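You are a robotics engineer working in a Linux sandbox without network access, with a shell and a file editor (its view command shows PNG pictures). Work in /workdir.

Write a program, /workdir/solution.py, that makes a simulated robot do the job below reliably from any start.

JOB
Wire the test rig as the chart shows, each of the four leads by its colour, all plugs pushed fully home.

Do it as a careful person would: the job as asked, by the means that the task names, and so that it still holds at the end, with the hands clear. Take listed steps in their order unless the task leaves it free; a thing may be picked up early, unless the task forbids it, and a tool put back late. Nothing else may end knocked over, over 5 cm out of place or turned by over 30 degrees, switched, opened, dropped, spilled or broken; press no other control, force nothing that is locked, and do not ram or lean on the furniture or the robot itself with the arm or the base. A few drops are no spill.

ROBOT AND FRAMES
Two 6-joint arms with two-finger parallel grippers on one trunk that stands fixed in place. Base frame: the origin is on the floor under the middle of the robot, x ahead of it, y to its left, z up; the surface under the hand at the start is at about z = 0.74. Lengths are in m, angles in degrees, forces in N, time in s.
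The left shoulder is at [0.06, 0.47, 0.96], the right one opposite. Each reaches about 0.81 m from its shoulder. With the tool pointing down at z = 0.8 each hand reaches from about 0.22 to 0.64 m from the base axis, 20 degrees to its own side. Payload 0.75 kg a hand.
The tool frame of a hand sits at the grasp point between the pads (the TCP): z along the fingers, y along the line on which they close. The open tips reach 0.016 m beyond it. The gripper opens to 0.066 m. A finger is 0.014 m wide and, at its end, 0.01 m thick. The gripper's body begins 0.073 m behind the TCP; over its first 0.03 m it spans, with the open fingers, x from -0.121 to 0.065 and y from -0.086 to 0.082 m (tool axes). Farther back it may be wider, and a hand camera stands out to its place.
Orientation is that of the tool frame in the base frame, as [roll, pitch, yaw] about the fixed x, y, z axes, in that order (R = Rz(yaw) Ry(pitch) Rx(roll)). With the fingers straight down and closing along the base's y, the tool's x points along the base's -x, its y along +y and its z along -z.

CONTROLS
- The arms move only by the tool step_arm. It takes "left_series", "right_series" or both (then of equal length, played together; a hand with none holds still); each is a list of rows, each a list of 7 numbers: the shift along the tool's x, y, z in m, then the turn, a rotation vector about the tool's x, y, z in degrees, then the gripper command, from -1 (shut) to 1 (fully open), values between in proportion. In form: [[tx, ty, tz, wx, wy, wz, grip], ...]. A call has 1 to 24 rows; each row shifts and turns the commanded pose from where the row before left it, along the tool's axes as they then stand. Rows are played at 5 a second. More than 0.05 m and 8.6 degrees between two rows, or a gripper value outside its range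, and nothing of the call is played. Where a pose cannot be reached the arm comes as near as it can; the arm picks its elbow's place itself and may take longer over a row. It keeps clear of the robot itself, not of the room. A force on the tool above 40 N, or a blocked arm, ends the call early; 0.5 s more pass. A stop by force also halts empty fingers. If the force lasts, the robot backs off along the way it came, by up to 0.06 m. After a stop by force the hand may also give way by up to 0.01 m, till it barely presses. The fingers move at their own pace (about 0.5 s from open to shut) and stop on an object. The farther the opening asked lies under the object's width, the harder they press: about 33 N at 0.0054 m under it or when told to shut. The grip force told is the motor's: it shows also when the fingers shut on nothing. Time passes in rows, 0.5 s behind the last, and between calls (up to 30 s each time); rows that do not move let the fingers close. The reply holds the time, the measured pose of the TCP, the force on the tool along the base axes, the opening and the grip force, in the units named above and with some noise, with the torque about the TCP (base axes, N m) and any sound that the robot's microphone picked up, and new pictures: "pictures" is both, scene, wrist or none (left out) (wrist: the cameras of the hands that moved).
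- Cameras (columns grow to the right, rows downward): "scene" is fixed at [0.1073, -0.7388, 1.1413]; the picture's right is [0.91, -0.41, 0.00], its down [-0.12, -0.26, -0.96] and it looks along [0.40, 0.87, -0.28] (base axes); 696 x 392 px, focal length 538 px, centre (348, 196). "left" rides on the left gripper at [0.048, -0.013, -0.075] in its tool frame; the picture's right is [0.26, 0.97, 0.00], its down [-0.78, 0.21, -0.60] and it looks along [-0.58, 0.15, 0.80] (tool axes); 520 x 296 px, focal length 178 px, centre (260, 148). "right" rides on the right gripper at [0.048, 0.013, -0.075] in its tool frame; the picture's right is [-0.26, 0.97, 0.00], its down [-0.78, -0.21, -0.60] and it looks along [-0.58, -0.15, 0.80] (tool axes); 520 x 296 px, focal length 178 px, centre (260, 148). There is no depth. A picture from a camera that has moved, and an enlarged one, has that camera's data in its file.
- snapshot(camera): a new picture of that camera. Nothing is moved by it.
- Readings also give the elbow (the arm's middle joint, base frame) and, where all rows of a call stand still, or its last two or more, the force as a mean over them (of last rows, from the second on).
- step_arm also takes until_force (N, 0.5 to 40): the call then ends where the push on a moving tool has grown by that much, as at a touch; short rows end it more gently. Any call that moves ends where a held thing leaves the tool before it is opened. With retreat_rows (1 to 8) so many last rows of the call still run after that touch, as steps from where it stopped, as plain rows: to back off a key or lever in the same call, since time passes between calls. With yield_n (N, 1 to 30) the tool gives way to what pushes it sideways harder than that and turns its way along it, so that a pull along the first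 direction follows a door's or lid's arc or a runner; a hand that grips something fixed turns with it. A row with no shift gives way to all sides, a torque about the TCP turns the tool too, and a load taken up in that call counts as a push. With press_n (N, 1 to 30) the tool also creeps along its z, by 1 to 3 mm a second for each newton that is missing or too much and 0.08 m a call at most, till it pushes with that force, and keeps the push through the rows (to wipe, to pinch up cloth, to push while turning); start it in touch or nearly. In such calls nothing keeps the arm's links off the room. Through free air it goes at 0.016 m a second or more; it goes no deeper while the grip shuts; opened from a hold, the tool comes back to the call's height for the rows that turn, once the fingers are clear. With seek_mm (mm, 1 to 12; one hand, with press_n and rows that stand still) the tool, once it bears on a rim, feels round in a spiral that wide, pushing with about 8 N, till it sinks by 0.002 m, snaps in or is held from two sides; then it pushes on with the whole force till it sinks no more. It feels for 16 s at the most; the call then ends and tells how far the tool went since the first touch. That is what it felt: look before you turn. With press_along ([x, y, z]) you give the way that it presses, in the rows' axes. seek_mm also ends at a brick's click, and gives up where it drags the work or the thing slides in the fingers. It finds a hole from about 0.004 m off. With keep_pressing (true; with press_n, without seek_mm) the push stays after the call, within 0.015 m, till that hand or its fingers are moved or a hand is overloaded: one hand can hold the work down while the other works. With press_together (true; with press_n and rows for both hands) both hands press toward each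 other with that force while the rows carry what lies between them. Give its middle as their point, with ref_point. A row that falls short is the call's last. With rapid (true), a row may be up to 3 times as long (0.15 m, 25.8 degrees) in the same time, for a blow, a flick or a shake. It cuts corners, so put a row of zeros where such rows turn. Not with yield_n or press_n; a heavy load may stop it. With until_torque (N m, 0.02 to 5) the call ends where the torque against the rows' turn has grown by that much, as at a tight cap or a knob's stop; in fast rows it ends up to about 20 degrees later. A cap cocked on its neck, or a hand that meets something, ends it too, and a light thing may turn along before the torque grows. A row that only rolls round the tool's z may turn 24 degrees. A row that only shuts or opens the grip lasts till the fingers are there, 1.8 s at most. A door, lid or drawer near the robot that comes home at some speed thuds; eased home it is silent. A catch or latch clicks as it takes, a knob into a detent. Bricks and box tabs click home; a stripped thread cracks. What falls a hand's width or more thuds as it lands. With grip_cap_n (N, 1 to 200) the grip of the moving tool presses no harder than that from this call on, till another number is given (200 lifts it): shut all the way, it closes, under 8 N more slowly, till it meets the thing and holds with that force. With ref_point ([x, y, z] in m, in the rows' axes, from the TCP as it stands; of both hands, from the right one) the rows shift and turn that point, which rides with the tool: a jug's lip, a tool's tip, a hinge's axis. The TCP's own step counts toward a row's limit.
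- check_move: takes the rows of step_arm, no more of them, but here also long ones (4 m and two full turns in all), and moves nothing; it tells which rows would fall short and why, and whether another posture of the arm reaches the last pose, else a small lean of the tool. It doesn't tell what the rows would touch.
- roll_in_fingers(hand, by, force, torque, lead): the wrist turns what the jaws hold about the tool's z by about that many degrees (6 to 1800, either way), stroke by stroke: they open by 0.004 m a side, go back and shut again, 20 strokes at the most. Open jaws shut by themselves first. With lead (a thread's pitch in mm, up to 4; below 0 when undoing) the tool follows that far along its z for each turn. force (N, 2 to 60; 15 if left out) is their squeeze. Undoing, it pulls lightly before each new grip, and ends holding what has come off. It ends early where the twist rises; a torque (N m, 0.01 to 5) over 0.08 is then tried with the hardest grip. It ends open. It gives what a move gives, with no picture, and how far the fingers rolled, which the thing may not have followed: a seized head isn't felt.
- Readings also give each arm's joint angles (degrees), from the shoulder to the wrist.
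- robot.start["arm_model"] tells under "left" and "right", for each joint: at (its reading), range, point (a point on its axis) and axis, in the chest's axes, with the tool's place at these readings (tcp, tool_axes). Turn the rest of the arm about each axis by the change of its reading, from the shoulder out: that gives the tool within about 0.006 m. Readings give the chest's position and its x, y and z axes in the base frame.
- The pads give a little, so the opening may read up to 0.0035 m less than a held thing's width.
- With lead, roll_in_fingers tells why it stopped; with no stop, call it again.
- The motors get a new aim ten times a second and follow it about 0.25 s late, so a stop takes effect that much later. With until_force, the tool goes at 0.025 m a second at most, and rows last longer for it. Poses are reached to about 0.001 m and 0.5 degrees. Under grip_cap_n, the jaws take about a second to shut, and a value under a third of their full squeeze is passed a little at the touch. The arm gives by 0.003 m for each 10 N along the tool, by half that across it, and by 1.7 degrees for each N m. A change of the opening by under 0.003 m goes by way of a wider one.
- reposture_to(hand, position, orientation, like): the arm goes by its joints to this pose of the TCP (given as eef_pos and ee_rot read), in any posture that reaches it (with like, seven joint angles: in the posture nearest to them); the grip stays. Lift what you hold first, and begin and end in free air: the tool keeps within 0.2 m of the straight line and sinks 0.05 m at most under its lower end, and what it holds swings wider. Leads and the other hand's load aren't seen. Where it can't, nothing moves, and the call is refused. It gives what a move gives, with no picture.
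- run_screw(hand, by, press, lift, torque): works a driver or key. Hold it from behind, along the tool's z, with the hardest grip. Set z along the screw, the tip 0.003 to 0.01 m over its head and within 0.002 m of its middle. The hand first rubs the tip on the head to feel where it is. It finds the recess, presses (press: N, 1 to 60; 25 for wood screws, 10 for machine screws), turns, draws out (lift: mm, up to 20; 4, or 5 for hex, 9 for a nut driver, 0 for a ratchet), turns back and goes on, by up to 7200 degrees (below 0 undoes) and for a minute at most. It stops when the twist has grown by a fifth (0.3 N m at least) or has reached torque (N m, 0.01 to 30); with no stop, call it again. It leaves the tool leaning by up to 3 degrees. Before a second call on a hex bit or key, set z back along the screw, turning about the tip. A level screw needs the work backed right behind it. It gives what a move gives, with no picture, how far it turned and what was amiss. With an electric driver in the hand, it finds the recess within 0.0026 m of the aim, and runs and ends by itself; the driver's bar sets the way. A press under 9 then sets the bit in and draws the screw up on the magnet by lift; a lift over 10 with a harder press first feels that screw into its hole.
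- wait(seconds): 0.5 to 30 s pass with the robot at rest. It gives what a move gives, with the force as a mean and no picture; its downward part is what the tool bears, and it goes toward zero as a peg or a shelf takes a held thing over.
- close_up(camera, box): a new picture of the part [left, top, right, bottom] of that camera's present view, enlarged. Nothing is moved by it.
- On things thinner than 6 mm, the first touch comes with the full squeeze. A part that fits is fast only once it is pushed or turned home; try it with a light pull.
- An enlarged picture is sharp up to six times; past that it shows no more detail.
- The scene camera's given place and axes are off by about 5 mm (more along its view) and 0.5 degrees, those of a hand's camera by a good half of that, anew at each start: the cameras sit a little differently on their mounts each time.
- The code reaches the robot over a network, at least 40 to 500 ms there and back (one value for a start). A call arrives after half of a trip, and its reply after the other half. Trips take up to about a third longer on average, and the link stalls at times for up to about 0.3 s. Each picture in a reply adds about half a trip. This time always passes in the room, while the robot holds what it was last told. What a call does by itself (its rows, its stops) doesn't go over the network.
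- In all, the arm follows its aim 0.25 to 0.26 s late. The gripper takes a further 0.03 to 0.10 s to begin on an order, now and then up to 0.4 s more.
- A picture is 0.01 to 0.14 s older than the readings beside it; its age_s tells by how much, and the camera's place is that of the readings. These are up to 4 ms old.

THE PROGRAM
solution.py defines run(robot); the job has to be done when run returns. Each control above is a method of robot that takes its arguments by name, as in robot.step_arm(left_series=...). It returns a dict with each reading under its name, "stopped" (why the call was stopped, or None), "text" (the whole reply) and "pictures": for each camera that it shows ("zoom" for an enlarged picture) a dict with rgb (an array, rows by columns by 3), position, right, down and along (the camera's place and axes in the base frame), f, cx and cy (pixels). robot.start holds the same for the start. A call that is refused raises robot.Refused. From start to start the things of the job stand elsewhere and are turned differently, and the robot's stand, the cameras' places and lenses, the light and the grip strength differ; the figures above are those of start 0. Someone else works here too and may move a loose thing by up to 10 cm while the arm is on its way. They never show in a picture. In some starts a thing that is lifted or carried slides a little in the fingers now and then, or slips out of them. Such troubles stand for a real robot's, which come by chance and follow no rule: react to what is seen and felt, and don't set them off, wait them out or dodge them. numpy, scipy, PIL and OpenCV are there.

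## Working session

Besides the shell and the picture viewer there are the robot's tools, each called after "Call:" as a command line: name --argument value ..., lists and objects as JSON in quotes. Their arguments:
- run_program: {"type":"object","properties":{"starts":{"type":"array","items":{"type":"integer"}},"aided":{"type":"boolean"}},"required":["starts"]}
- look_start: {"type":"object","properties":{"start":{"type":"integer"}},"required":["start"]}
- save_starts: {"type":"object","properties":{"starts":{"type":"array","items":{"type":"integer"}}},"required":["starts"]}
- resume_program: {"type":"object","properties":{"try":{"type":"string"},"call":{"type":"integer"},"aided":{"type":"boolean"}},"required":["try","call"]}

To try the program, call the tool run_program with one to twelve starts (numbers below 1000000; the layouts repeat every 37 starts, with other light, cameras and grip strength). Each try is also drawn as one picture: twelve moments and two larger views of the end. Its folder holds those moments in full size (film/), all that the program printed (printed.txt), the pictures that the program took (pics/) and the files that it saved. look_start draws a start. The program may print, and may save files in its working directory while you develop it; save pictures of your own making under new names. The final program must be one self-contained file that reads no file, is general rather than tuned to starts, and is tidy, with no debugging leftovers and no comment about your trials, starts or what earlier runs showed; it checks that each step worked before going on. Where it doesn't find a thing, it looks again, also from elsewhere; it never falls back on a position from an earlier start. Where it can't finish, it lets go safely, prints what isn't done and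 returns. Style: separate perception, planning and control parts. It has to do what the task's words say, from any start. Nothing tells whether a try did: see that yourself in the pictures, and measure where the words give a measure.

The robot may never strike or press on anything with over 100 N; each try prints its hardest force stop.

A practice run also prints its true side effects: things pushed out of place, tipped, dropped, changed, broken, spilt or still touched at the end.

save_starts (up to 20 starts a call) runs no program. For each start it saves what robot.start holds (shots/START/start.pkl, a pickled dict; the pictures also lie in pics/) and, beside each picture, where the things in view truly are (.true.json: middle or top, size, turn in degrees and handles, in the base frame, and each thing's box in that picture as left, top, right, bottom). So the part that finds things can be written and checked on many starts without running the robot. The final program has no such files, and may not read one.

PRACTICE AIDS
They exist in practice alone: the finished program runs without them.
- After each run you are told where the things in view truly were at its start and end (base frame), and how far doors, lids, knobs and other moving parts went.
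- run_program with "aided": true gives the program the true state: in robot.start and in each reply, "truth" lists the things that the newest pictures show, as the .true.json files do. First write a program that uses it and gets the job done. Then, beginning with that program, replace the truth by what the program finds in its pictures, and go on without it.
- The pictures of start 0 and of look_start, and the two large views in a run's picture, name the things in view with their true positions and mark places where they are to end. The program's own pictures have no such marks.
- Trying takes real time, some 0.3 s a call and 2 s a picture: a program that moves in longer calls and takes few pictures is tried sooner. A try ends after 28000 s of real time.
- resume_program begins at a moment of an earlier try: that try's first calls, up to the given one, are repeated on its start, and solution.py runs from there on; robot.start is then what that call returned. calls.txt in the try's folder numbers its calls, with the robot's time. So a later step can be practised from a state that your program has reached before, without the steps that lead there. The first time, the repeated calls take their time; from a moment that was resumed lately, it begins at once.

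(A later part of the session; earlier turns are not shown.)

View /workdir/runs/046_start302/film.png

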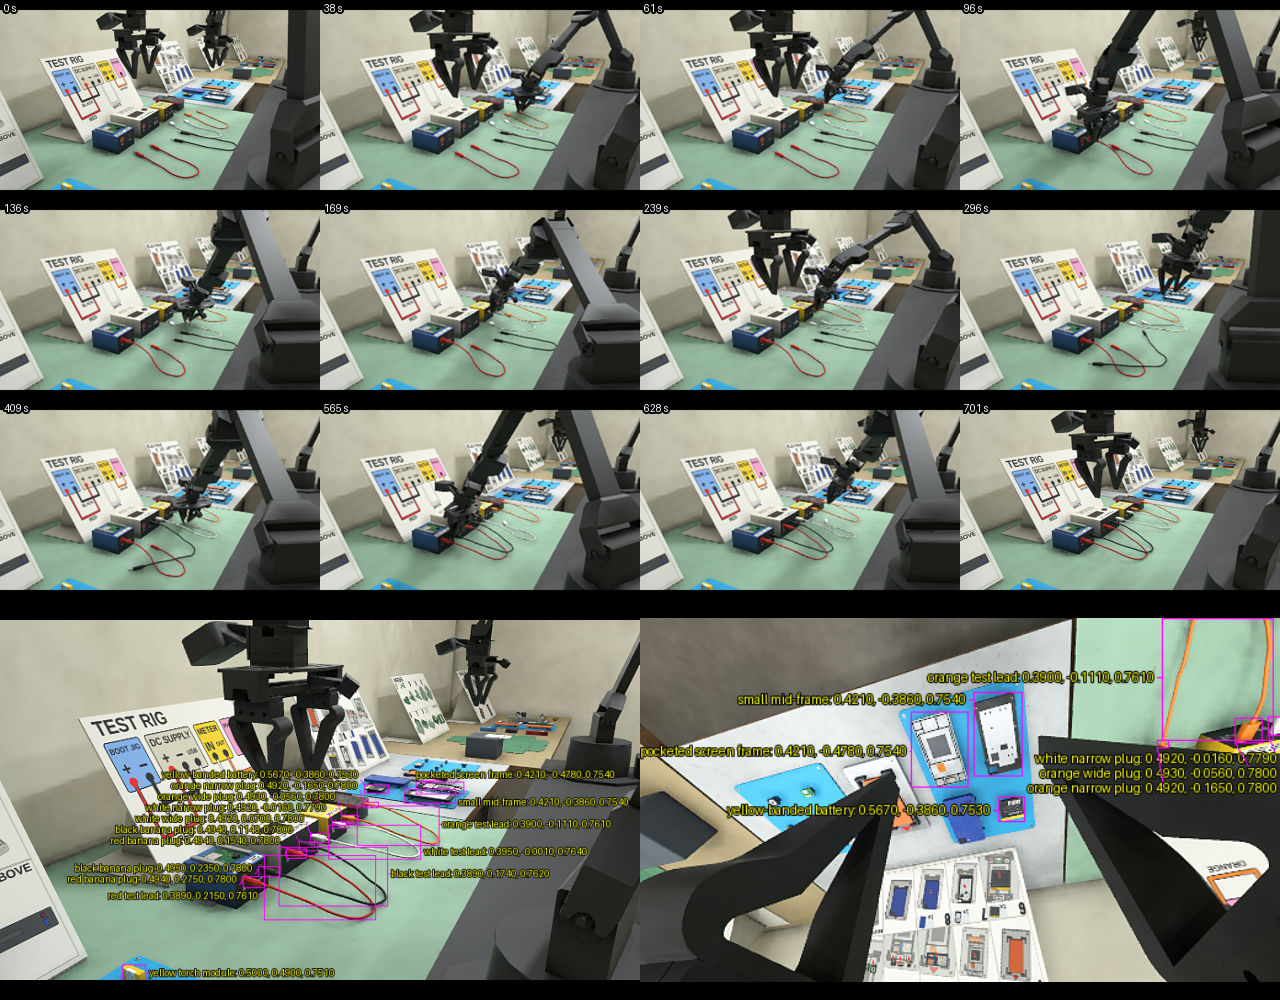

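Call:
run_program --starts '[312,313,314,315,316,317,318,319,320,321,322,323]'

```text
start 312: the program ran to its end; ended at 627 s after 416 calls; force stops 1, the hardest at 40 N; side effects: none; picture: runs/047_start312/film.png
truly, at the start (base frame, m): red test lead middle [0.372, 0.238, 0.743]; red banana plug middle [0.446, 0.325, 0.745], turned -57.0 degrees; red banana plug middle [0.481, 0.271, 0.745], turned -57.0 degrees; black test lead middle [0.334, 0.139, 0.743]; black banana plug middle [0.445, 0.114, 0.745], turned -119.0 degrees; black banana plug middle [0.414, 0.058, 0.745], turned -119.0 degrees; white test lead middle [0.342, 0.006, 0.742]; white wide plug middle [0.452, 0.008, 0.744], turned -106.0 degrees; white narrow plug middle [0.434, -0.054, 0.743], turned -106.0 degrees; orange test lead middle [0.263, -0.084, 0.742]; orange wide plug middle [0.373, -0.093, 0.744], turned -112.0 degrees; orange narrow plug middle [0.35, -0.152, 0.743], turned -112.0 degrees; small mid-frame middle [0.421, -0.386, 0.754], turned -90.0 degrees; yellow-banded battery middle [0.567, -0.386, 0.753], turned -90.0 degrees; pocketed screen frame middle [0.421, -0.478, 0.754], turned -90.0 degrees; black contact bar middle [0.435, 0.49, 0.751], turned -90.0 degrees
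truly, at the end (base frame, m): red test lead middle [0.389, 0.215, 0.761]; red banana plug middle [0.494, 0.275, 0.78], turned -90.0 degrees; red banana plug middle [0.494, 0.154, 0.78], turned -90.0 degrees; black test lead middle [0.389, 0.175, 0.762]; black banana plug middle [0.494, 0.235, 0.78], turned -90.0 degrees; black banana plug middle [0.494, 0.114, 0.78], turned -90.0 degrees; white test lead middle [0.389, 0.027, 0.762]; white wide plug middle [0.493, 0.07, 0.78], turned -90.0 degrees; white narrow plug middle [0.492, -0.016, 0.78], turned -90.0 degrees; orange test lead middle [0.39, -0.111, 0.762]; orange wide plug middle [0.492, -0.056, 0.78], turned -90.0 degrees; orange narrow plug middle [0.492, -0.165, 0.78], turned -90.0 degrees; small mid-frame middle [0.421, -0.386, 0.754], turned -90.0 degrees; pocketed screen frame middle [0.421, -0.478, 0.754], turned -90.0 degrees; yellow-banded battery middle [0.567, -0.386, 0.753], turned -90.0 degrees; blue back cover middle [0.571, -0.478, 0.755], turned -90.0 degrees
All eight plugs are home.

start 313: the program ran to its end; ended at 447 s after 410 calls; force stops 0; side effects: none; picture: runs/047_start313/film.png
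truly, at the start (base frame, m): red test lead middle [0.248, 0.142, 0.743]; red banana plug middle [0.359, 0.171, 0.745], turned -91.0 degrees; red banana plug middle [0.357, 0.107, 0.745], turned -91.0 degrees; black test lead middle [0.351, 0.121, 0.743]; black banana plug middle [0.437, 0.203, 0.745], turned -73.0 degrees; black banana plug middle [0.456, 0.142, 0.745], turned -73.0 degrees; white test lead middle [0.344, -0.064, 0.742]; white wide plug middle [0.429, 0.008, 0.744], turned -66.0 degrees; white narrow plug middle [0.454, -0.05, 0.743], turned -66.0 degrees; orange test lead middle [0.369, -0.219, 0.742]; orange wide plug middle [0.461, -0.157, 0.744], turned -73.0 degrees; orange narrow plug middle [0.48, -0.218, 0.743], turned -73.0 degrees; small mid-frame middle [0.421, -0.386, 0.754], turned -90.0 degrees
truly, at the end (base frame, m): red test lead middle [0.389, 0.217, 0.761]; red banana plug middle [0.495, 0.275, 0.78], turned -90.0 degrees; red banana plug middle [0.495, 0.154, 0.78], turned -90.0 degrees; black test lead middle [0.392, 0.159, 0.761]; black banana plug middle [0.494, 0.235, 0.78], turned -90.0 degrees; black banana plug middle [0.494, 0.114, 0.78], turned -90.0 degrees; white test lead middle [0.389, 0.027, 0.762]; white wide plug middle [0.493, 0.07, 0.78], turned -90.0 degrees; white narrow plug middle [0.492, -0.016, 0.78], turned -90.0 degrees; orange test lead middle [0.39, -0.109, 0.762]; orange wide plug middle [0.493, -0.056, 0.78], turned -90.0 degrees; orange narrow plug middle [0.492, -0.165, 0.78], turned -90.0 degrees; small mid-frame middle [0.421, -0.386, 0.754], turned -90.0 degrees; pocketed screen frame middle [0.421, -0.478, 0.754], turned -90.0 degrees; yellow-banded battery middle [0.567, -0.386, 0.753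], turned -90.0 degrees; blue back cover middle [0.571, -0.478, 0.755], turned -90.0 degrees
All eight plugs are home.

start 314: the program ran to its end; ended at 427 s after 398 calls; force stops 0; side effects: none; picture: runs/047_start314/film.png
truly, at the start (base frame, m): red test lead middle [0.262, 0.207, 0.743]; red banana plug middle [0.376, 0.222, 0.745], turned -99.0 degrees; red banana plug middle [0.366, 0.159, 0.745], turned -99.0 degrees; black test lead middle [0.359, 0.145, 0.742]; black banana plug middle [0.476, 0.166, 0.745], turned -123.0 degrees; black banana plug middle [0.441, 0.112, 0.745], turned -123.0 degrees; white test lead middle [0.299, -0.103, 0.742]; white wide plug middle [0.399, -0.056, 0.744], turned -82.0 degrees; white narrow plug middle [0.408, -0.12, 0.743], turned -82.0 degrees; orange test lead middle [0.27, -0.21, 0.742]; orange wide plug middle [0.378, -0.184, 0.744], turned -93.0 degrees; orange narrow plug middle [0.374, -0.247, 0.743], turned -93.0 degrees; black contact bar middle [0.435, 0.44, 0.751], turned -90.0 degrees
truly, at the end (base frame, m): red test lead middle [0.389, 0.164, 0.761]; red banana plug middle [0.494, 0.225, 0.78], turned -90.0 degrees; red banana plug middle [0.494, 0.104, 0.78], turned -90.0 degrees; black test lead middle [0.403, 0.092, 0.761]; black banana plug middle [0.494, 0.185, 0.78], turned -90.0 degrees; black banana plug middle [0.494, 0.064, 0.78], turned -90.0 degrees; white test lead middle [0.389, -0.021, 0.76]; white wide plug middle [0.493, 0.02, 0.78], turned -90.0 degrees; white narrow plug middle [0.492, -0.066, 0.779], turned -90.0 degrees; orange test lead middle [0.39, -0.159, 0.761]; orange wide plug middle [0.493, -0.106, 0.78], turned -90.0 degrees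; orange narrow plug middle [0.492, -0.215, 0.779], turned -90.0 degrees; small mid-frame middle [0.421, -0.436, 0.754], turned -90.0 degrees; pocketed screen frame middle [0.421, -0.528, 0.754], turned -90.0 degrees; yellow torch module middle [0.5, 0.44, 0.751], turned -90.0 degrees; yellow-banded battery middle [0.567, -0.436, 0.753], turned -90.0 degrees
All eight plugs are home.

start 315: the program ran to its end; ended at 552 s after 476 calls; force stops 0; side effects: none; picture: runs/047_start315/film.png
truly, at the start (base frame, m): red test lead middle [0.415, 0.418, 0.743]; red banana plug middle [0.527, 0.437, 0.745], turned -97.0 degrees; red banana plug middle [0.52, 0.373, 0.745], turned -97.0 degrees; black test lead middle [0.393, 0.202, 0.743]; black banana plug middle [0.499, 0.244, 0.745], turned -84.0 degrees; black banana plug middle [0.506, 0.181, 0.745], turned -84.0 degrees; white test lead middle [0.41, 0.025, 0.742]; white wide plug middle [0.498, 0.093, 0.744], turned -69.0 degrees; white narrow plug middle [0.52, 0.033, 0.743], turned -69.0 degrees; orange test lead middle [0.322, -0.024, 0.743]; orange wide plug middle [0.424, 0.019, 0.745], turned -83.0 degrees; orange narrow plug middle [0.43, -0.044, 0.743], turned -84.0 degrees; small mid-frame middle [0.471, -0.286, 0.754], turned -90.0 degrees; yellow-banded battery middle [0.617, -0.286, 0.753], turned -90.0 degrees
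truly, at the end (base frame, m): red test lead middle [0.438, 0.313, 0.762]; red banana plug middle [0.544, 0.375, 0.78], turned -90.0 degrees; red banana plug middle [0.544, 0.254, 0.78], turned -90.0 degrees; black test lead middle [0.439, 0.275, 0.761]; black banana plug middle [0.544, 0.335, 0.78], turned -90.0 degrees; black banana plug middle [0.544, 0.214, 0.78], turned -90.0 degrees; white test lead middle [0.439, 0.128, 0.761]; white wide plug middle [0.542, 0.17, 0.78], turned -90.0 degrees; white narrow plug middle [0.542, 0.084, 0.78], turned -90.0 degrees; orange test lead middle [0.439, -0.011, 0.761]; orange wide plug middle [0.543, 0.044, 0.78], turned -90.0 degrees; orange narrow plug middle [0.542, -0.064, 0.78], turned -90.0 degrees; pocketed screen frame middle [0.471, -0.378, 0.754], turned -90.0 degrees; small mid-frame middle [0.471, -0.286, 0.754], turned -90.0 degrees; black contact bar middle [0.485, 0.59, 0.751], turned -90.0 degrees; yellow torch module middle [0.55, 0.59, 0.751], turned -90.0 degrees
PHONE PORT: the plug has slid too far in the fingers
All eight plugs are home.

start 316: the program ran to its end; ended at 585 s after 412 calls; force stops 0; side effects: none; picture: runs/047_start316/film.png
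truly, at the start (base frame, m): red test lead middle [0.358, 0.184, 0.743]; red banana plug middle [0.471, 0.173, 0.745], turned -112.0 degrees; red banana plug middle [0.447, 0.113, 0.745], turned -112.0 degrees; black test lead middle [0.345, -0.015, 0.743]; black banana plug middle [0.427, 0.065, 0.745], turned -62.0 degrees; black banana plug middle [0.457, 0.008, 0.745], turned -62.0 degrees; white test lead middle [0.314, -0.127, 0.742]; white wide plug middle [0.394, -0.051, 0.744], turned -62.0 degrees; white narrow plug middle [0.423, -0.108, 0.743], turned -63.0 degrees; orange test lead middle [0.365, -0.207, 0.742]; orange wide plug middle [0.475, -0.189, 0.744], turned -98.0 degrees; orange narrow plug middle [0.466, -0.253, 0.743], turned -98.0 degrees; black contact bar middle [0.435, 0.39, 0.751], turned -90.0 degrees; yellow torch module middle [0.5, 0.39, 0.751], turned -90.0 degrees; small mid-frame middle [0.421, -0.486, 0.754], turned -90.0 degrees
truly, at the end (base frame, m): red test lead middle [0.389, 0.117, 0.761]; red banana plug middle [0.494, 0.175, 0.78], turned -90.0 degrees; red banana plug middle [0.494, 0.054, 0.78], turned -90.0 degrees; black test lead middle [0.389, 0.074, 0.762]; black banana plug middle [0.494, 0.135, 0.78], turned -90.0 degrees; black banana plug middle [0.494, 0.014, 0.78], turned -90.0 degrees; white test lead middle [0.389, -0.075, 0.763]; white wide plug middle [0.493, -0.029, 0.78], turned -90.0 degrees; white narrow plug middle [0.492, -0.116, 0.78], turned -90.0 degrees; orange test lead middle [0.39, -0.211, 0.761]; orange wide plug middle [0.493, -0.155, 0.78], turned -90.0 degrees; orange narrow plug middle [0.492, -0.265, 0.779], turned -90.0 degrees; small mid-frame middle [0.421, -0.486, 0.754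], turned -90.0 degrees; black contact bar middle [0.435, 0.39, 0.751], turned -90.0 degrees; green charger board middle [0.435, 0.46, 0.755], turned -90.0 degrees; white lower shell middle [0.315, 0.575, 0.747], turned -90.0 degrees
All eight plugs are home.

start 317: the program ran to its end; ended at 514 s after 409 calls; force stops 0; side effects: none; picture: runs/047_start317/film.png
truly, at the start (base frame, m): red test lead middle [0.401, 0.394, 0.743]; red banana plug middle [0.507, 0.435, 0.745], turned -86.0 degrees; red banana plug middle [0.512, 0.371, 0.745], turned -86.0 degrees; black test lead middle [0.339, 0.255, 0.743]; black banana plug middle [0.452, 0.27, 0.745], turned -99.0 degrees; black banana plug middle [0.442, 0.206, 0.745], turned -99.0 degrees; white test lead middle [0.391, 0.147, 0.742]; white wide plug middle [0.502, 0.142, 0.744], turned -109.0 degrees; white narrow plug middle [0.48, 0.082, 0.743], turned -109.0 degrees; orange test lead middle [0.431, -0.042, 0.742]; orange wide plug middle [0.512, 0.034, 0.744], turned -64.0 degrees; orange narrow plug middle [0.54, -0.024, 0.743], turned -64.0 degrees; small mid-frame middle [0.471, -0.286, 0.754], turned -90.0 degrees; black contact bar middle [0.485, 0.59, 0.751], turned -90.0 degrees; pocketed screen frame middle [0.471, -0.378, 0.754], turned -90.0 degrees
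truly, at the end (base frame, m): red test lead middle [0.439, 0.314, 0.763]; red banana plug middle [0.544, 0.375, 0.78], turned -90.0 degrees; red banana plug middle [0.544, 0.254, 0.78], turned -90.0 degrees; black test lead middle [0.439, 0.274, 0.762]; black banana plug middle [0.544, 0.335, 0.78], turned -90.0 degrees; black banana plug middle [0.544, 0.214, 0.78], turned -90.0 degrees; white test lead middle [0.439, 0.126, 0.761]; white wide plug middle [0.542, 0.17, 0.78], turned -90.0 degrees; white narrow plug middle [0.542, 0.084, 0.78], turned -90.0 degrees; orange test lead middle [0.44, -0.011, 0.762]; orange wide plug middle [0.542, 0.044, 0.781], turned -90.0 degrees; orange narrow plug middle [0.542, -0.064, 0.779], turned -90.0 degrees; pocketed screen frame middle [0.471, -0.378, 0.754], turned -90.0 degrees; small mid-frame middle [0.471, -0.286, 0.754], turned -90.0 degrees; black contact bar middle [0.485, 0.59, 0.751], turned -90.0 degrees; yellow torch module middle [0.55, 0.59, 0.751], turned -90.0 degrees
All eight plugs are home.

start 318: the program ran to its end; ended at 656 s after 504 calls; force stops 1, the hardest at 40 N; side effects: none; picture: runs/047_start318/film.png
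truly, at the start (base frame, m): red test lead middle [0.348, 0.353, 0.743]; red banana plug middle [0.46, 0.33, 0.745], turned -118.0 degrees; red banana plug middle [0.43, 0.274, 0.745], turned -118.0 degrees; black test lead middle [0.272, 0.168, 0.743]; black banana plug middle [0.381, 0.199, 0.745], turned -90.0 degrees; black banana plug middle [0.381, 0.135, 0.745], turned -90.0 degrees; white test lead middle [0.275, 0.003, 0.742]; white wide plug middle [0.378, 0.046, 0.744], turned -84.0 degrees; white narrow plug middle [0.384, -0.018, 0.743], turned -84.0 degrees; orange test lead middle [0.235, -0.108, 0.742]; orange wide plug middle [0.326, -0.043, 0.744], turned -71.0 degrees; orange narrow plug middle [0.346, -0.103, 0.743], turned -71.0 degrees; black contact bar middle [0.435, 0.54, 0.751], turned -90.0 degrees; yellow torch module middle [0.5, 0.54, 0.751], turned -90.0 degrees; small mid-frame middle [0.421, -0.336, 0.754], turned -90.0 degrees; green charger board middle [0.435, 0.61, 0.755], turned -90.0 degrees
truly, at the end (base frame, m): red test lead middle [0.389, 0.266, 0.762]; red banana plug middle [0.494, 0.325, 0.78], turned -90.0 degrees; red banana plug middle [0.494, 0.204, 0.78], turned -90.0 degrees; black test lead middle [0.389, 0.222, 0.761]; black banana plug middle [0.494, 0.285, 0.78], turned -90.0 degrees; black banana plug middle [0.494, 0.164, 0.78], turned -90.0 degrees; white test lead middle [0.389, 0.075, 0.761]; white wide plug middle [0.493, 0.12, 0.78], turned -90.0 degrees; white narrow plug middle [0.492, 0.034, 0.78], turned -90.0 degrees; orange test lead middle [0.39, -0.061, 0.762]; orange wide plug middle [0.493, -0.006, 0.78], turned -90.0 degrees; orange narrow plug middle [0.492, -0.115, 0.78], turned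 -90.0 degrees; pocketed screen frame middle [0.421, -0.428, 0.754], turned -90.0 degrees; small mid-frame middle [0.421, -0.336, 0.754], turned -90.0 degrees; black contact bar middle [0.435, 0.54, 0.751], turned -90.0 degrees; yellow torch module middle [0.5, 0.54, 0.751], turned -90.0 degrees
BOOT JIG -: the plug does not show in the fingers
All eight plugs are home.

start 319: the program ran to its end; ended at 479 s after 385 calls; force stops 0; side effects: none; picture: runs/047_start319/film.png
truly, at the start (base frame, m): red test lead middle [0.277, 0.274, 0.743]; red banana plug middle [0.373, 0.337, 0.745], turned -73.0 degrees; red banana plug middle [0.391, 0.275, 0.745], turned -73.0 degrees; black test lead middle [0.28, 0.173, 0.743]; black banana plug middle [0.379, 0.229, 0.745], turned -77.0 degrees; black banana plug middle [0.394, 0.167, 0.745], turned -77.0 degrees; white test lead middle [0.282, 0.083, 0.742]; white wide plug middle [0.391, 0.102, 0.744], turned -97.0 degrees; white narrow plug middle [0.383, 0.038, 0.743], turned -97.0 degrees; orange test lead middle [0.371, -0.004, 0.742]; orange wide plug middle [0.478, 0.026, 0.744], turned -91.0 degrees; orange narrow plug middle [0.476, -0.038, 0.743], turned -91.0 degrees; small mid-frame middle [0.421, -0.286, 0.754], turned -90.0 degrees; black contact bar middle [0.435, 0.59, 0.751], turned -90.0 degrees; yellow torch module middle [0.5, 0.59, 0.751], turned -90.0 degrees; yellow-banded battery middle [0.567, -0.286, 0.753], turned -90.0 degrees
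truly, at the end (base frame, m): red test lead middle [0.389, 0.315, 0.761]; red banana plug middle [0.494, 0.375, 0.78], turned -90.0 degrees; red banana plug middle [0.494, 0.254, 0.78], turned -90.0 degrees; black test lead middle [0.389, 0.276, 0.762]; black banana plug middle [0.494, 0.335, 0.78], turned -90.0 degrees; black banana plug middle [0.494, 0.214, 0.78], turned -91.0 degrees; white test lead middle [0.389, 0.128, 0.762]; white wide plug middle [0.493, 0.17, 0.78], turned -90.0 degrees; white narrow plug middle [0.492, 0.084, 0.78], turned -90.0 degrees; orange test lead middle [0.39, -0.011, 0.762]; orange wide plug middle [0.493, 0.044, 0.78], turned -90.0 degrees; orange narrow plug middle [0.492, -0.065, 0.78], turned -90.0 degrees; pocketed screen frame middle [0.421, -0.378, 0.754], turned -90.0 degrees; small mid-frame middle [0.421, -0.286, 0.754], turned -90.0 degrees; blue back cover middle [0.571, -0.378, 0.755], turned -90.0 degrees; yellow-banded battery middle [0.567, -0.286, 0.753], turned -90.0 degrees
All eight plugs are home.

start 320: the program ran to its end; ended at 627 s after 591 calls; force stops 0; side effects: none; picture: runs/047_start320/film.png
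truly, at the start (base frame, m): red test lead middle [0.314, 0.138, 0.743]; red banana plug middle [0.421, 0.177, 0.745], turned -86.0 degrees; red banana plug middle [0.425, 0.114, 0.745], turned -86.0 degrees; black test lead middle [0.313, 0.108, 0.743]; black banana plug middle [0.42, 0.149, 0.745], turned -86.0 degrees; black banana plug middle [0.425, 0.085, 0.745], turned -87.0 degrees; white test lead middle [0.305, -0.004, 0.742]; white wide plug middle [0.414, 0.015, 0.744], turned -97.0 degrees; white narrow plug middle [0.406, -0.049, 0.743], turned -97.0 degrees; orange test lead middle [0.365, -0.19, 0.742]; orange wide plug middle [0.454, -0.123, 0.744], turned -70.0 degrees; orange narrow plug middle [0.476, -0.184, 0.743], turned -70.0 degrees; black contact bar middle [0.435, 0.49, 0.751], turned -90.0 degrees; green charger board middle [0.435, 0.56, 0.755], turned -90.0 degrees; blue charge display middle [0.5, 0.55, 0.75], turned -90.0 degrees
truly, at the end (base frame, m): red test lead middle [0.393, 0.197, 0.76]; red banana plug middle [0.494, 0.275, 0.78], turned -89.0 degrees; red banana plug middle [0.494, 0.154, 0.78], turned -90.0 degrees; black test lead middle [0.389, 0.172, 0.761]; black banana plug middle [0.494, 0.235, 0.78], turned -90.0 degrees; black banana plug middle [0.494, 0.114, 0.78], turned -90.0 degrees; white test lead middle [0.389, 0.026, 0.761]; white wide plug middle [0.493, 0.07, 0.78], turned -90.0 degrees; white narrow plug middle [0.492, -0.015, 0.78], turned -90.0 degrees; orange test lead middle [0.39, -0.111, 0.762]; orange wide plug middle [0.493, -0.055, 0.78], turned -90.0 degrees; orange narrow plug middle [0.492, -0.165, 0.78], turned -90.0 degrees; small mid-frame middle [0.421, -0.386, 0.754], turned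 -90.0 degrees; pocketed screen frame middle [0.421, -0.478, 0.754], turned -90.0 degrees; yellow-banded battery middle [0.567, -0.386, 0.753], turned -90.0 degrees; blue back cover middle [0.571, -0.478, 0.755], turned -90.0 degrees
BOOT JIG -: the plug does not show in the fingers
DC SUPPLY -: the plug is not where it was seen
DC SUPPLY -: the plug is not where it was seen
DC SUPPLY -: the plug does not show in the fingers
All eight plugs are home.

start 321: the program ran to its end; ended at 486 s after 410 calls; force stops 0; side effects: none; picture: runs/047_start321/film.png
truly, at the start (base frame, m): red test lead middle [0.268, 0.237, 0.744]; red banana plug middle [0.382, 0.23, 0.745], turned -112.0 degrees; red banana plug middle [0.36, 0.169, 0.745], turned -109.0 degrees; black test lead middle [0.365, 0.256, 0.743]; black banana plug middle [0.481, 0.246, 0.745], turned -111.0 degrees; black banana plug middle [0.454, 0.187, 0.745], turned -111.0 degrees; white test lead middle [0.32, 0.037, 0.742]; white wide plug middle [0.431, 0.048, 0.744], turned -101.0 degrees; white narrow plug middle [0.418, -0.015, 0.743], turned -101.0 degrees; orange test lead middle [0.318, -0.126, 0.742]; orange wide plug middle [0.426, -0.1, 0.744], turned -93.0 degrees; orange narrow plug middle [0.422, -0.163, 0.743], turned -93.0 degrees; small mid-frame middle [0.421, -0.386, 0.754], turned -90.0 degrees; black contact bar middle [0.435, 0.49, 0.751], turned -90.0 degrees; green charger board middle [0.435, 0.56, 0.755], turned -90.0 degrees; yellow-banded battery middle [0.567, -0.386, 0.753], turned -90.0 degrees
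truly, at the end (base frame, m): red test lead middle [0.393, 0.198, 0.762]; red banana plug middle [0.494, 0.275, 0.78], turned -90.0 degrees; red banana plug middle [0.494, 0.154, 0.78], turned -90.0 degrees; black test lead middle [0.389, 0.176, 0.762]; black banana plug middle [0.494, 0.235, 0.78], turned -90.0 degrees; black banana plug middle [0.494, 0.114, 0.78], turned -90.0 degrees; white test lead middle [0.389, 0.026, 0.761]; white wide plug middle [0.493, 0.07, 0.78], turned -90.0 degrees; white narrow plug middle [0.492, -0.016, 0.779], turned -90.0 degrees; orange test lead middle [0.39, -0.111, 0.762]; orange wide plug middle [0.493, -0.056, 0.78], turned -90.0 degrees; orange narrow plug middle [0.492, -0.165, 0.78], turned -90.0 degrees; small mid-frame middle [0.421, -0.386, 0.754], turned -90.0 degrees; pocketed screen frame middle [0.421, -0.478, 0.754], turned -90.0 degrees; yellow-banded battery middle [0.567, -0.386, 0.753], turned -90.0 degrees; blue back cover middle [0.571, -0.478, 0.755], turned -90.0 degrees
All eight plugs are home.

start 322: the program ran to its end; ended at 663 s after 515 calls; force stops 0; side effects: none; picture: runs/047_start322/film.png
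truly, at the start (base frame, m): red test lead middle [0.218, 0.131, 0.743]; red banana plug middle [0.326, 0.169, 0.745], turned -87.0 degrees; red banana plug middle [0.329, 0.105, 0.745], turned -87.0 degrees; black test lead middle [0.305, 0.086, 0.742]; black banana plug middle [0.415, 0.124, 0.745], turned -116.0 degrees; black banana plug middle [0.387, 0.066, 0.745], turned -116.0 degrees; white test lead middle [0.229, -0.087, 0.742]; white wide plug middle [0.337, -0.058, 0.744], turned -92.0 degrees; white narrow plug middle [0.333, -0.119, 0.743], turned -94.0 degrees; orange test lead middle [0.303, -0.111, 0.743]; orange wide plug middle [0.415, -0.13, 0.744], turned -117.0 degrees; orange narrow plug middle [0.381, -0.186, 0.743], turned -112.0 degrees; small mid-frame middle [0.371, -0.486, 0.754], turned -90.0 degrees
truly, at the end (base frame, m): red test lead middle [0.339, 0.114, 0.761]; red banana plug middle [0.444, 0.175, 0.78], turned -90.0 degrees; red banana plug middle [0.444, 0.054, 0.78], turned -90.0 degrees; black test lead middle [0.356, 0.04, 0.761]; black banana plug middle [0.444, 0.135, 0.78], turned -90.0 degrees; black banana plug middle [0.444, 0.014, 0.78], turned -90.0 degrees; white test lead middle [0.339, -0.071, 0.76]; white wide plug middle [0.443, -0.03, 0.78], turned -90.0 degrees; white narrow plug middle [0.442, -0.116, 0.778], turned -90.0 degrees; orange test lead middle [0.34, -0.211, 0.761]; orange wide plug middle [0.443, -0.156, 0.78], turned -90.0 degrees; orange narrow plug middle [0.442, -0.265, 0.779], turned -90.0 degrees; small mid-frame middle [0.371, -0.486, 0.754], turned -90.0 degrees; pocketed screen frame middle [0.371, -0.578, 0.754], turned -90.0 degrees; yellow-banded battery middle [0.517, -0.486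, 0.753], turned -90.0 degrees; blue back cover middle [0.521, -0.578, 0.755], turned -90.0 degrees
METER IN: the plug has slid too far in the fingers
All eight plugs are home.

start 323: the program ran to its end; ended at 526 s after 409 calls; force stops 1, the hardest at 40 N; side effects: none; picture: runs/047_start323/film.png
truly, at the start (base frame, m): red test lead middle [0.353, 0.33, 0.743]; red banana plug middle [0.467, 0.322, 0.745], turned -110.0 degrees; red banana plug middle [0.444, 0.262, 0.745], turned -110.0 degrees; black test lead middle [0.414, 0.277, 0.743]; black banana plug middle [0.528, 0.274, 0.745], turned -108.0 degrees; black banana plug middle [0.508, 0.213, 0.745], turned -108.0 degrees; white test lead middle [0.355, 0.179, 0.742]; white wide plug middle [0.463, 0.154, 0.744], turned -120.0 degrees; white narrow plug middle [0.431, 0.099, 0.743], turned -120.0 degrees; orange test lead middle [0.377, -0.108, 0.742]; orange wide plug middle [0.479, -0.062, 0.744], turned -82.0 degrees; orange narrow plug middle [0.487, -0.126, 0.743], turned -82.0 degrees; black contact bar middle [0.485, 0.54, 0.751], turned -90.0 degrees; yellow torch module middle [0.55, 0.54, 0.751], turned -90.0 degrees
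truly, at the end (base frame, m): red test lead middle [0.439, 0.265, 0.761]; red banana plug middle [0.544, 0.325, 0.78], turned -90.0 degrees; red banana plug middle [0.544, 0.204, 0.78], turned -90.0 degrees; black test lead middle [0.438, 0.224, 0.762]; black banana plug middle [0.544, 0.285, 0.78], turned -90.0 degrees; black banana plug middle [0.544, 0.164, 0.78], turned -90.0 degrees; white test lead middle [0.439, 0.075, 0.762]; white wide plug middle [0.543, 0.12, 0.78], turned -90.0 degrees; white narrow plug middle [0.542, 0.034, 0.78], turned -90.0 degrees; orange test lead middle [0.44, -0.061, 0.762]; orange wide plug middle [0.543, -0.006, 0.78], turned -90.0 degrees; orange narrow plug middle [0.542, -0.115, 0.78], turned -90.0 degrees; pocketed screen frame middle [0.471, -0.428, 0.754], turned -90.0 degrees; small mid-frame middle [0.471, -0.336, 0.754], turned -90.0 degrees; black contact bar middle [0.485, 0.54, 0.751], turned -90.0 degrees; green charger board middle [0.485, 0.61, 0.755], turned -90.0 degrees
All eight plugs are home.
```

```bash
cd /workdir && wc -l solution.py && md5sum solution.py && python -c "import ast;ast.parse(open('solution.py').read());print('ok')" && grep -n -i "chart" solution.py | head -30 && grep -n -E "open\(|pickle|imwrite|\.save\(|truth" solution.py | head; ls; ls dev | head -80
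```

```text
1835 solution.py
de828f27f7efbf44a5e653605ae9758a  solution.py
ok
108:CHART = {"red": ("BOOT JIG +", "DC SUPPLY +"), "black": ("BOOT JIG -", "DC SUPPLY -"),
110:COLOUR_OF = {name: colour for colour, names in CHART.items() for name in names}
622:                        for colour in CHART], 0)
663:    covered = {colour: points[hidden & (sample(maps[colour], pixels) > 0.6)] for colour in CHART}
700:    for colour, ends in CHART.items():
1032:        spans = [np.linalg.norm((goal - socket_pose(end))[:3, 3]) for end in CHART[plug.colour] if end in plugged]
1603:    """Keeps track of the plugs and works through the chart."""
1699:        names = [name for name in CHART[plug.colour] if name in self.empty]
1722:        for twin in set(CHART[COLOUR_OF[name]]) & set(self.plugged):
dev
pics
runs
shots
solution.py
start0
view
__pycache__
ba0.pkl
ba0.py
ba1.pkl
ba1.py
ba2.pkl
ba2.py
ba3.pkl
ba3.py
build.py
dump.py
dump2.py
dump3.py
ed.py
exp.py
expo.py
fing.py
fing2.py
fing3.py
grid.py
ins.py
kit.py
lay.py
mk.py
mkres.py
mont.py
ov.py
pk.py
plot.py
replay.py
rigs.pkl
sets
sets.py
show.py
slack.py
sol.py
sol_022.py
src
src_014
src_018
src_022
src_024
src_025
src_029
src_030
src_031
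src_036
src_037
src_045
stats.py
stiff.py
t1.py
t10.py
t11.py
t12.py
t13.py
t14.py
t15.py
t16.py
t17.py
t18.py
t19.py
t2.py
t20.py
t21.py
t22.py
t23.py
t24.py
t25.py
t26.py
t3.py
t4.py
t5.py
t6.py
t7.py
t8.py
t9.py
tr.sh
tracer.py
verify.py
```

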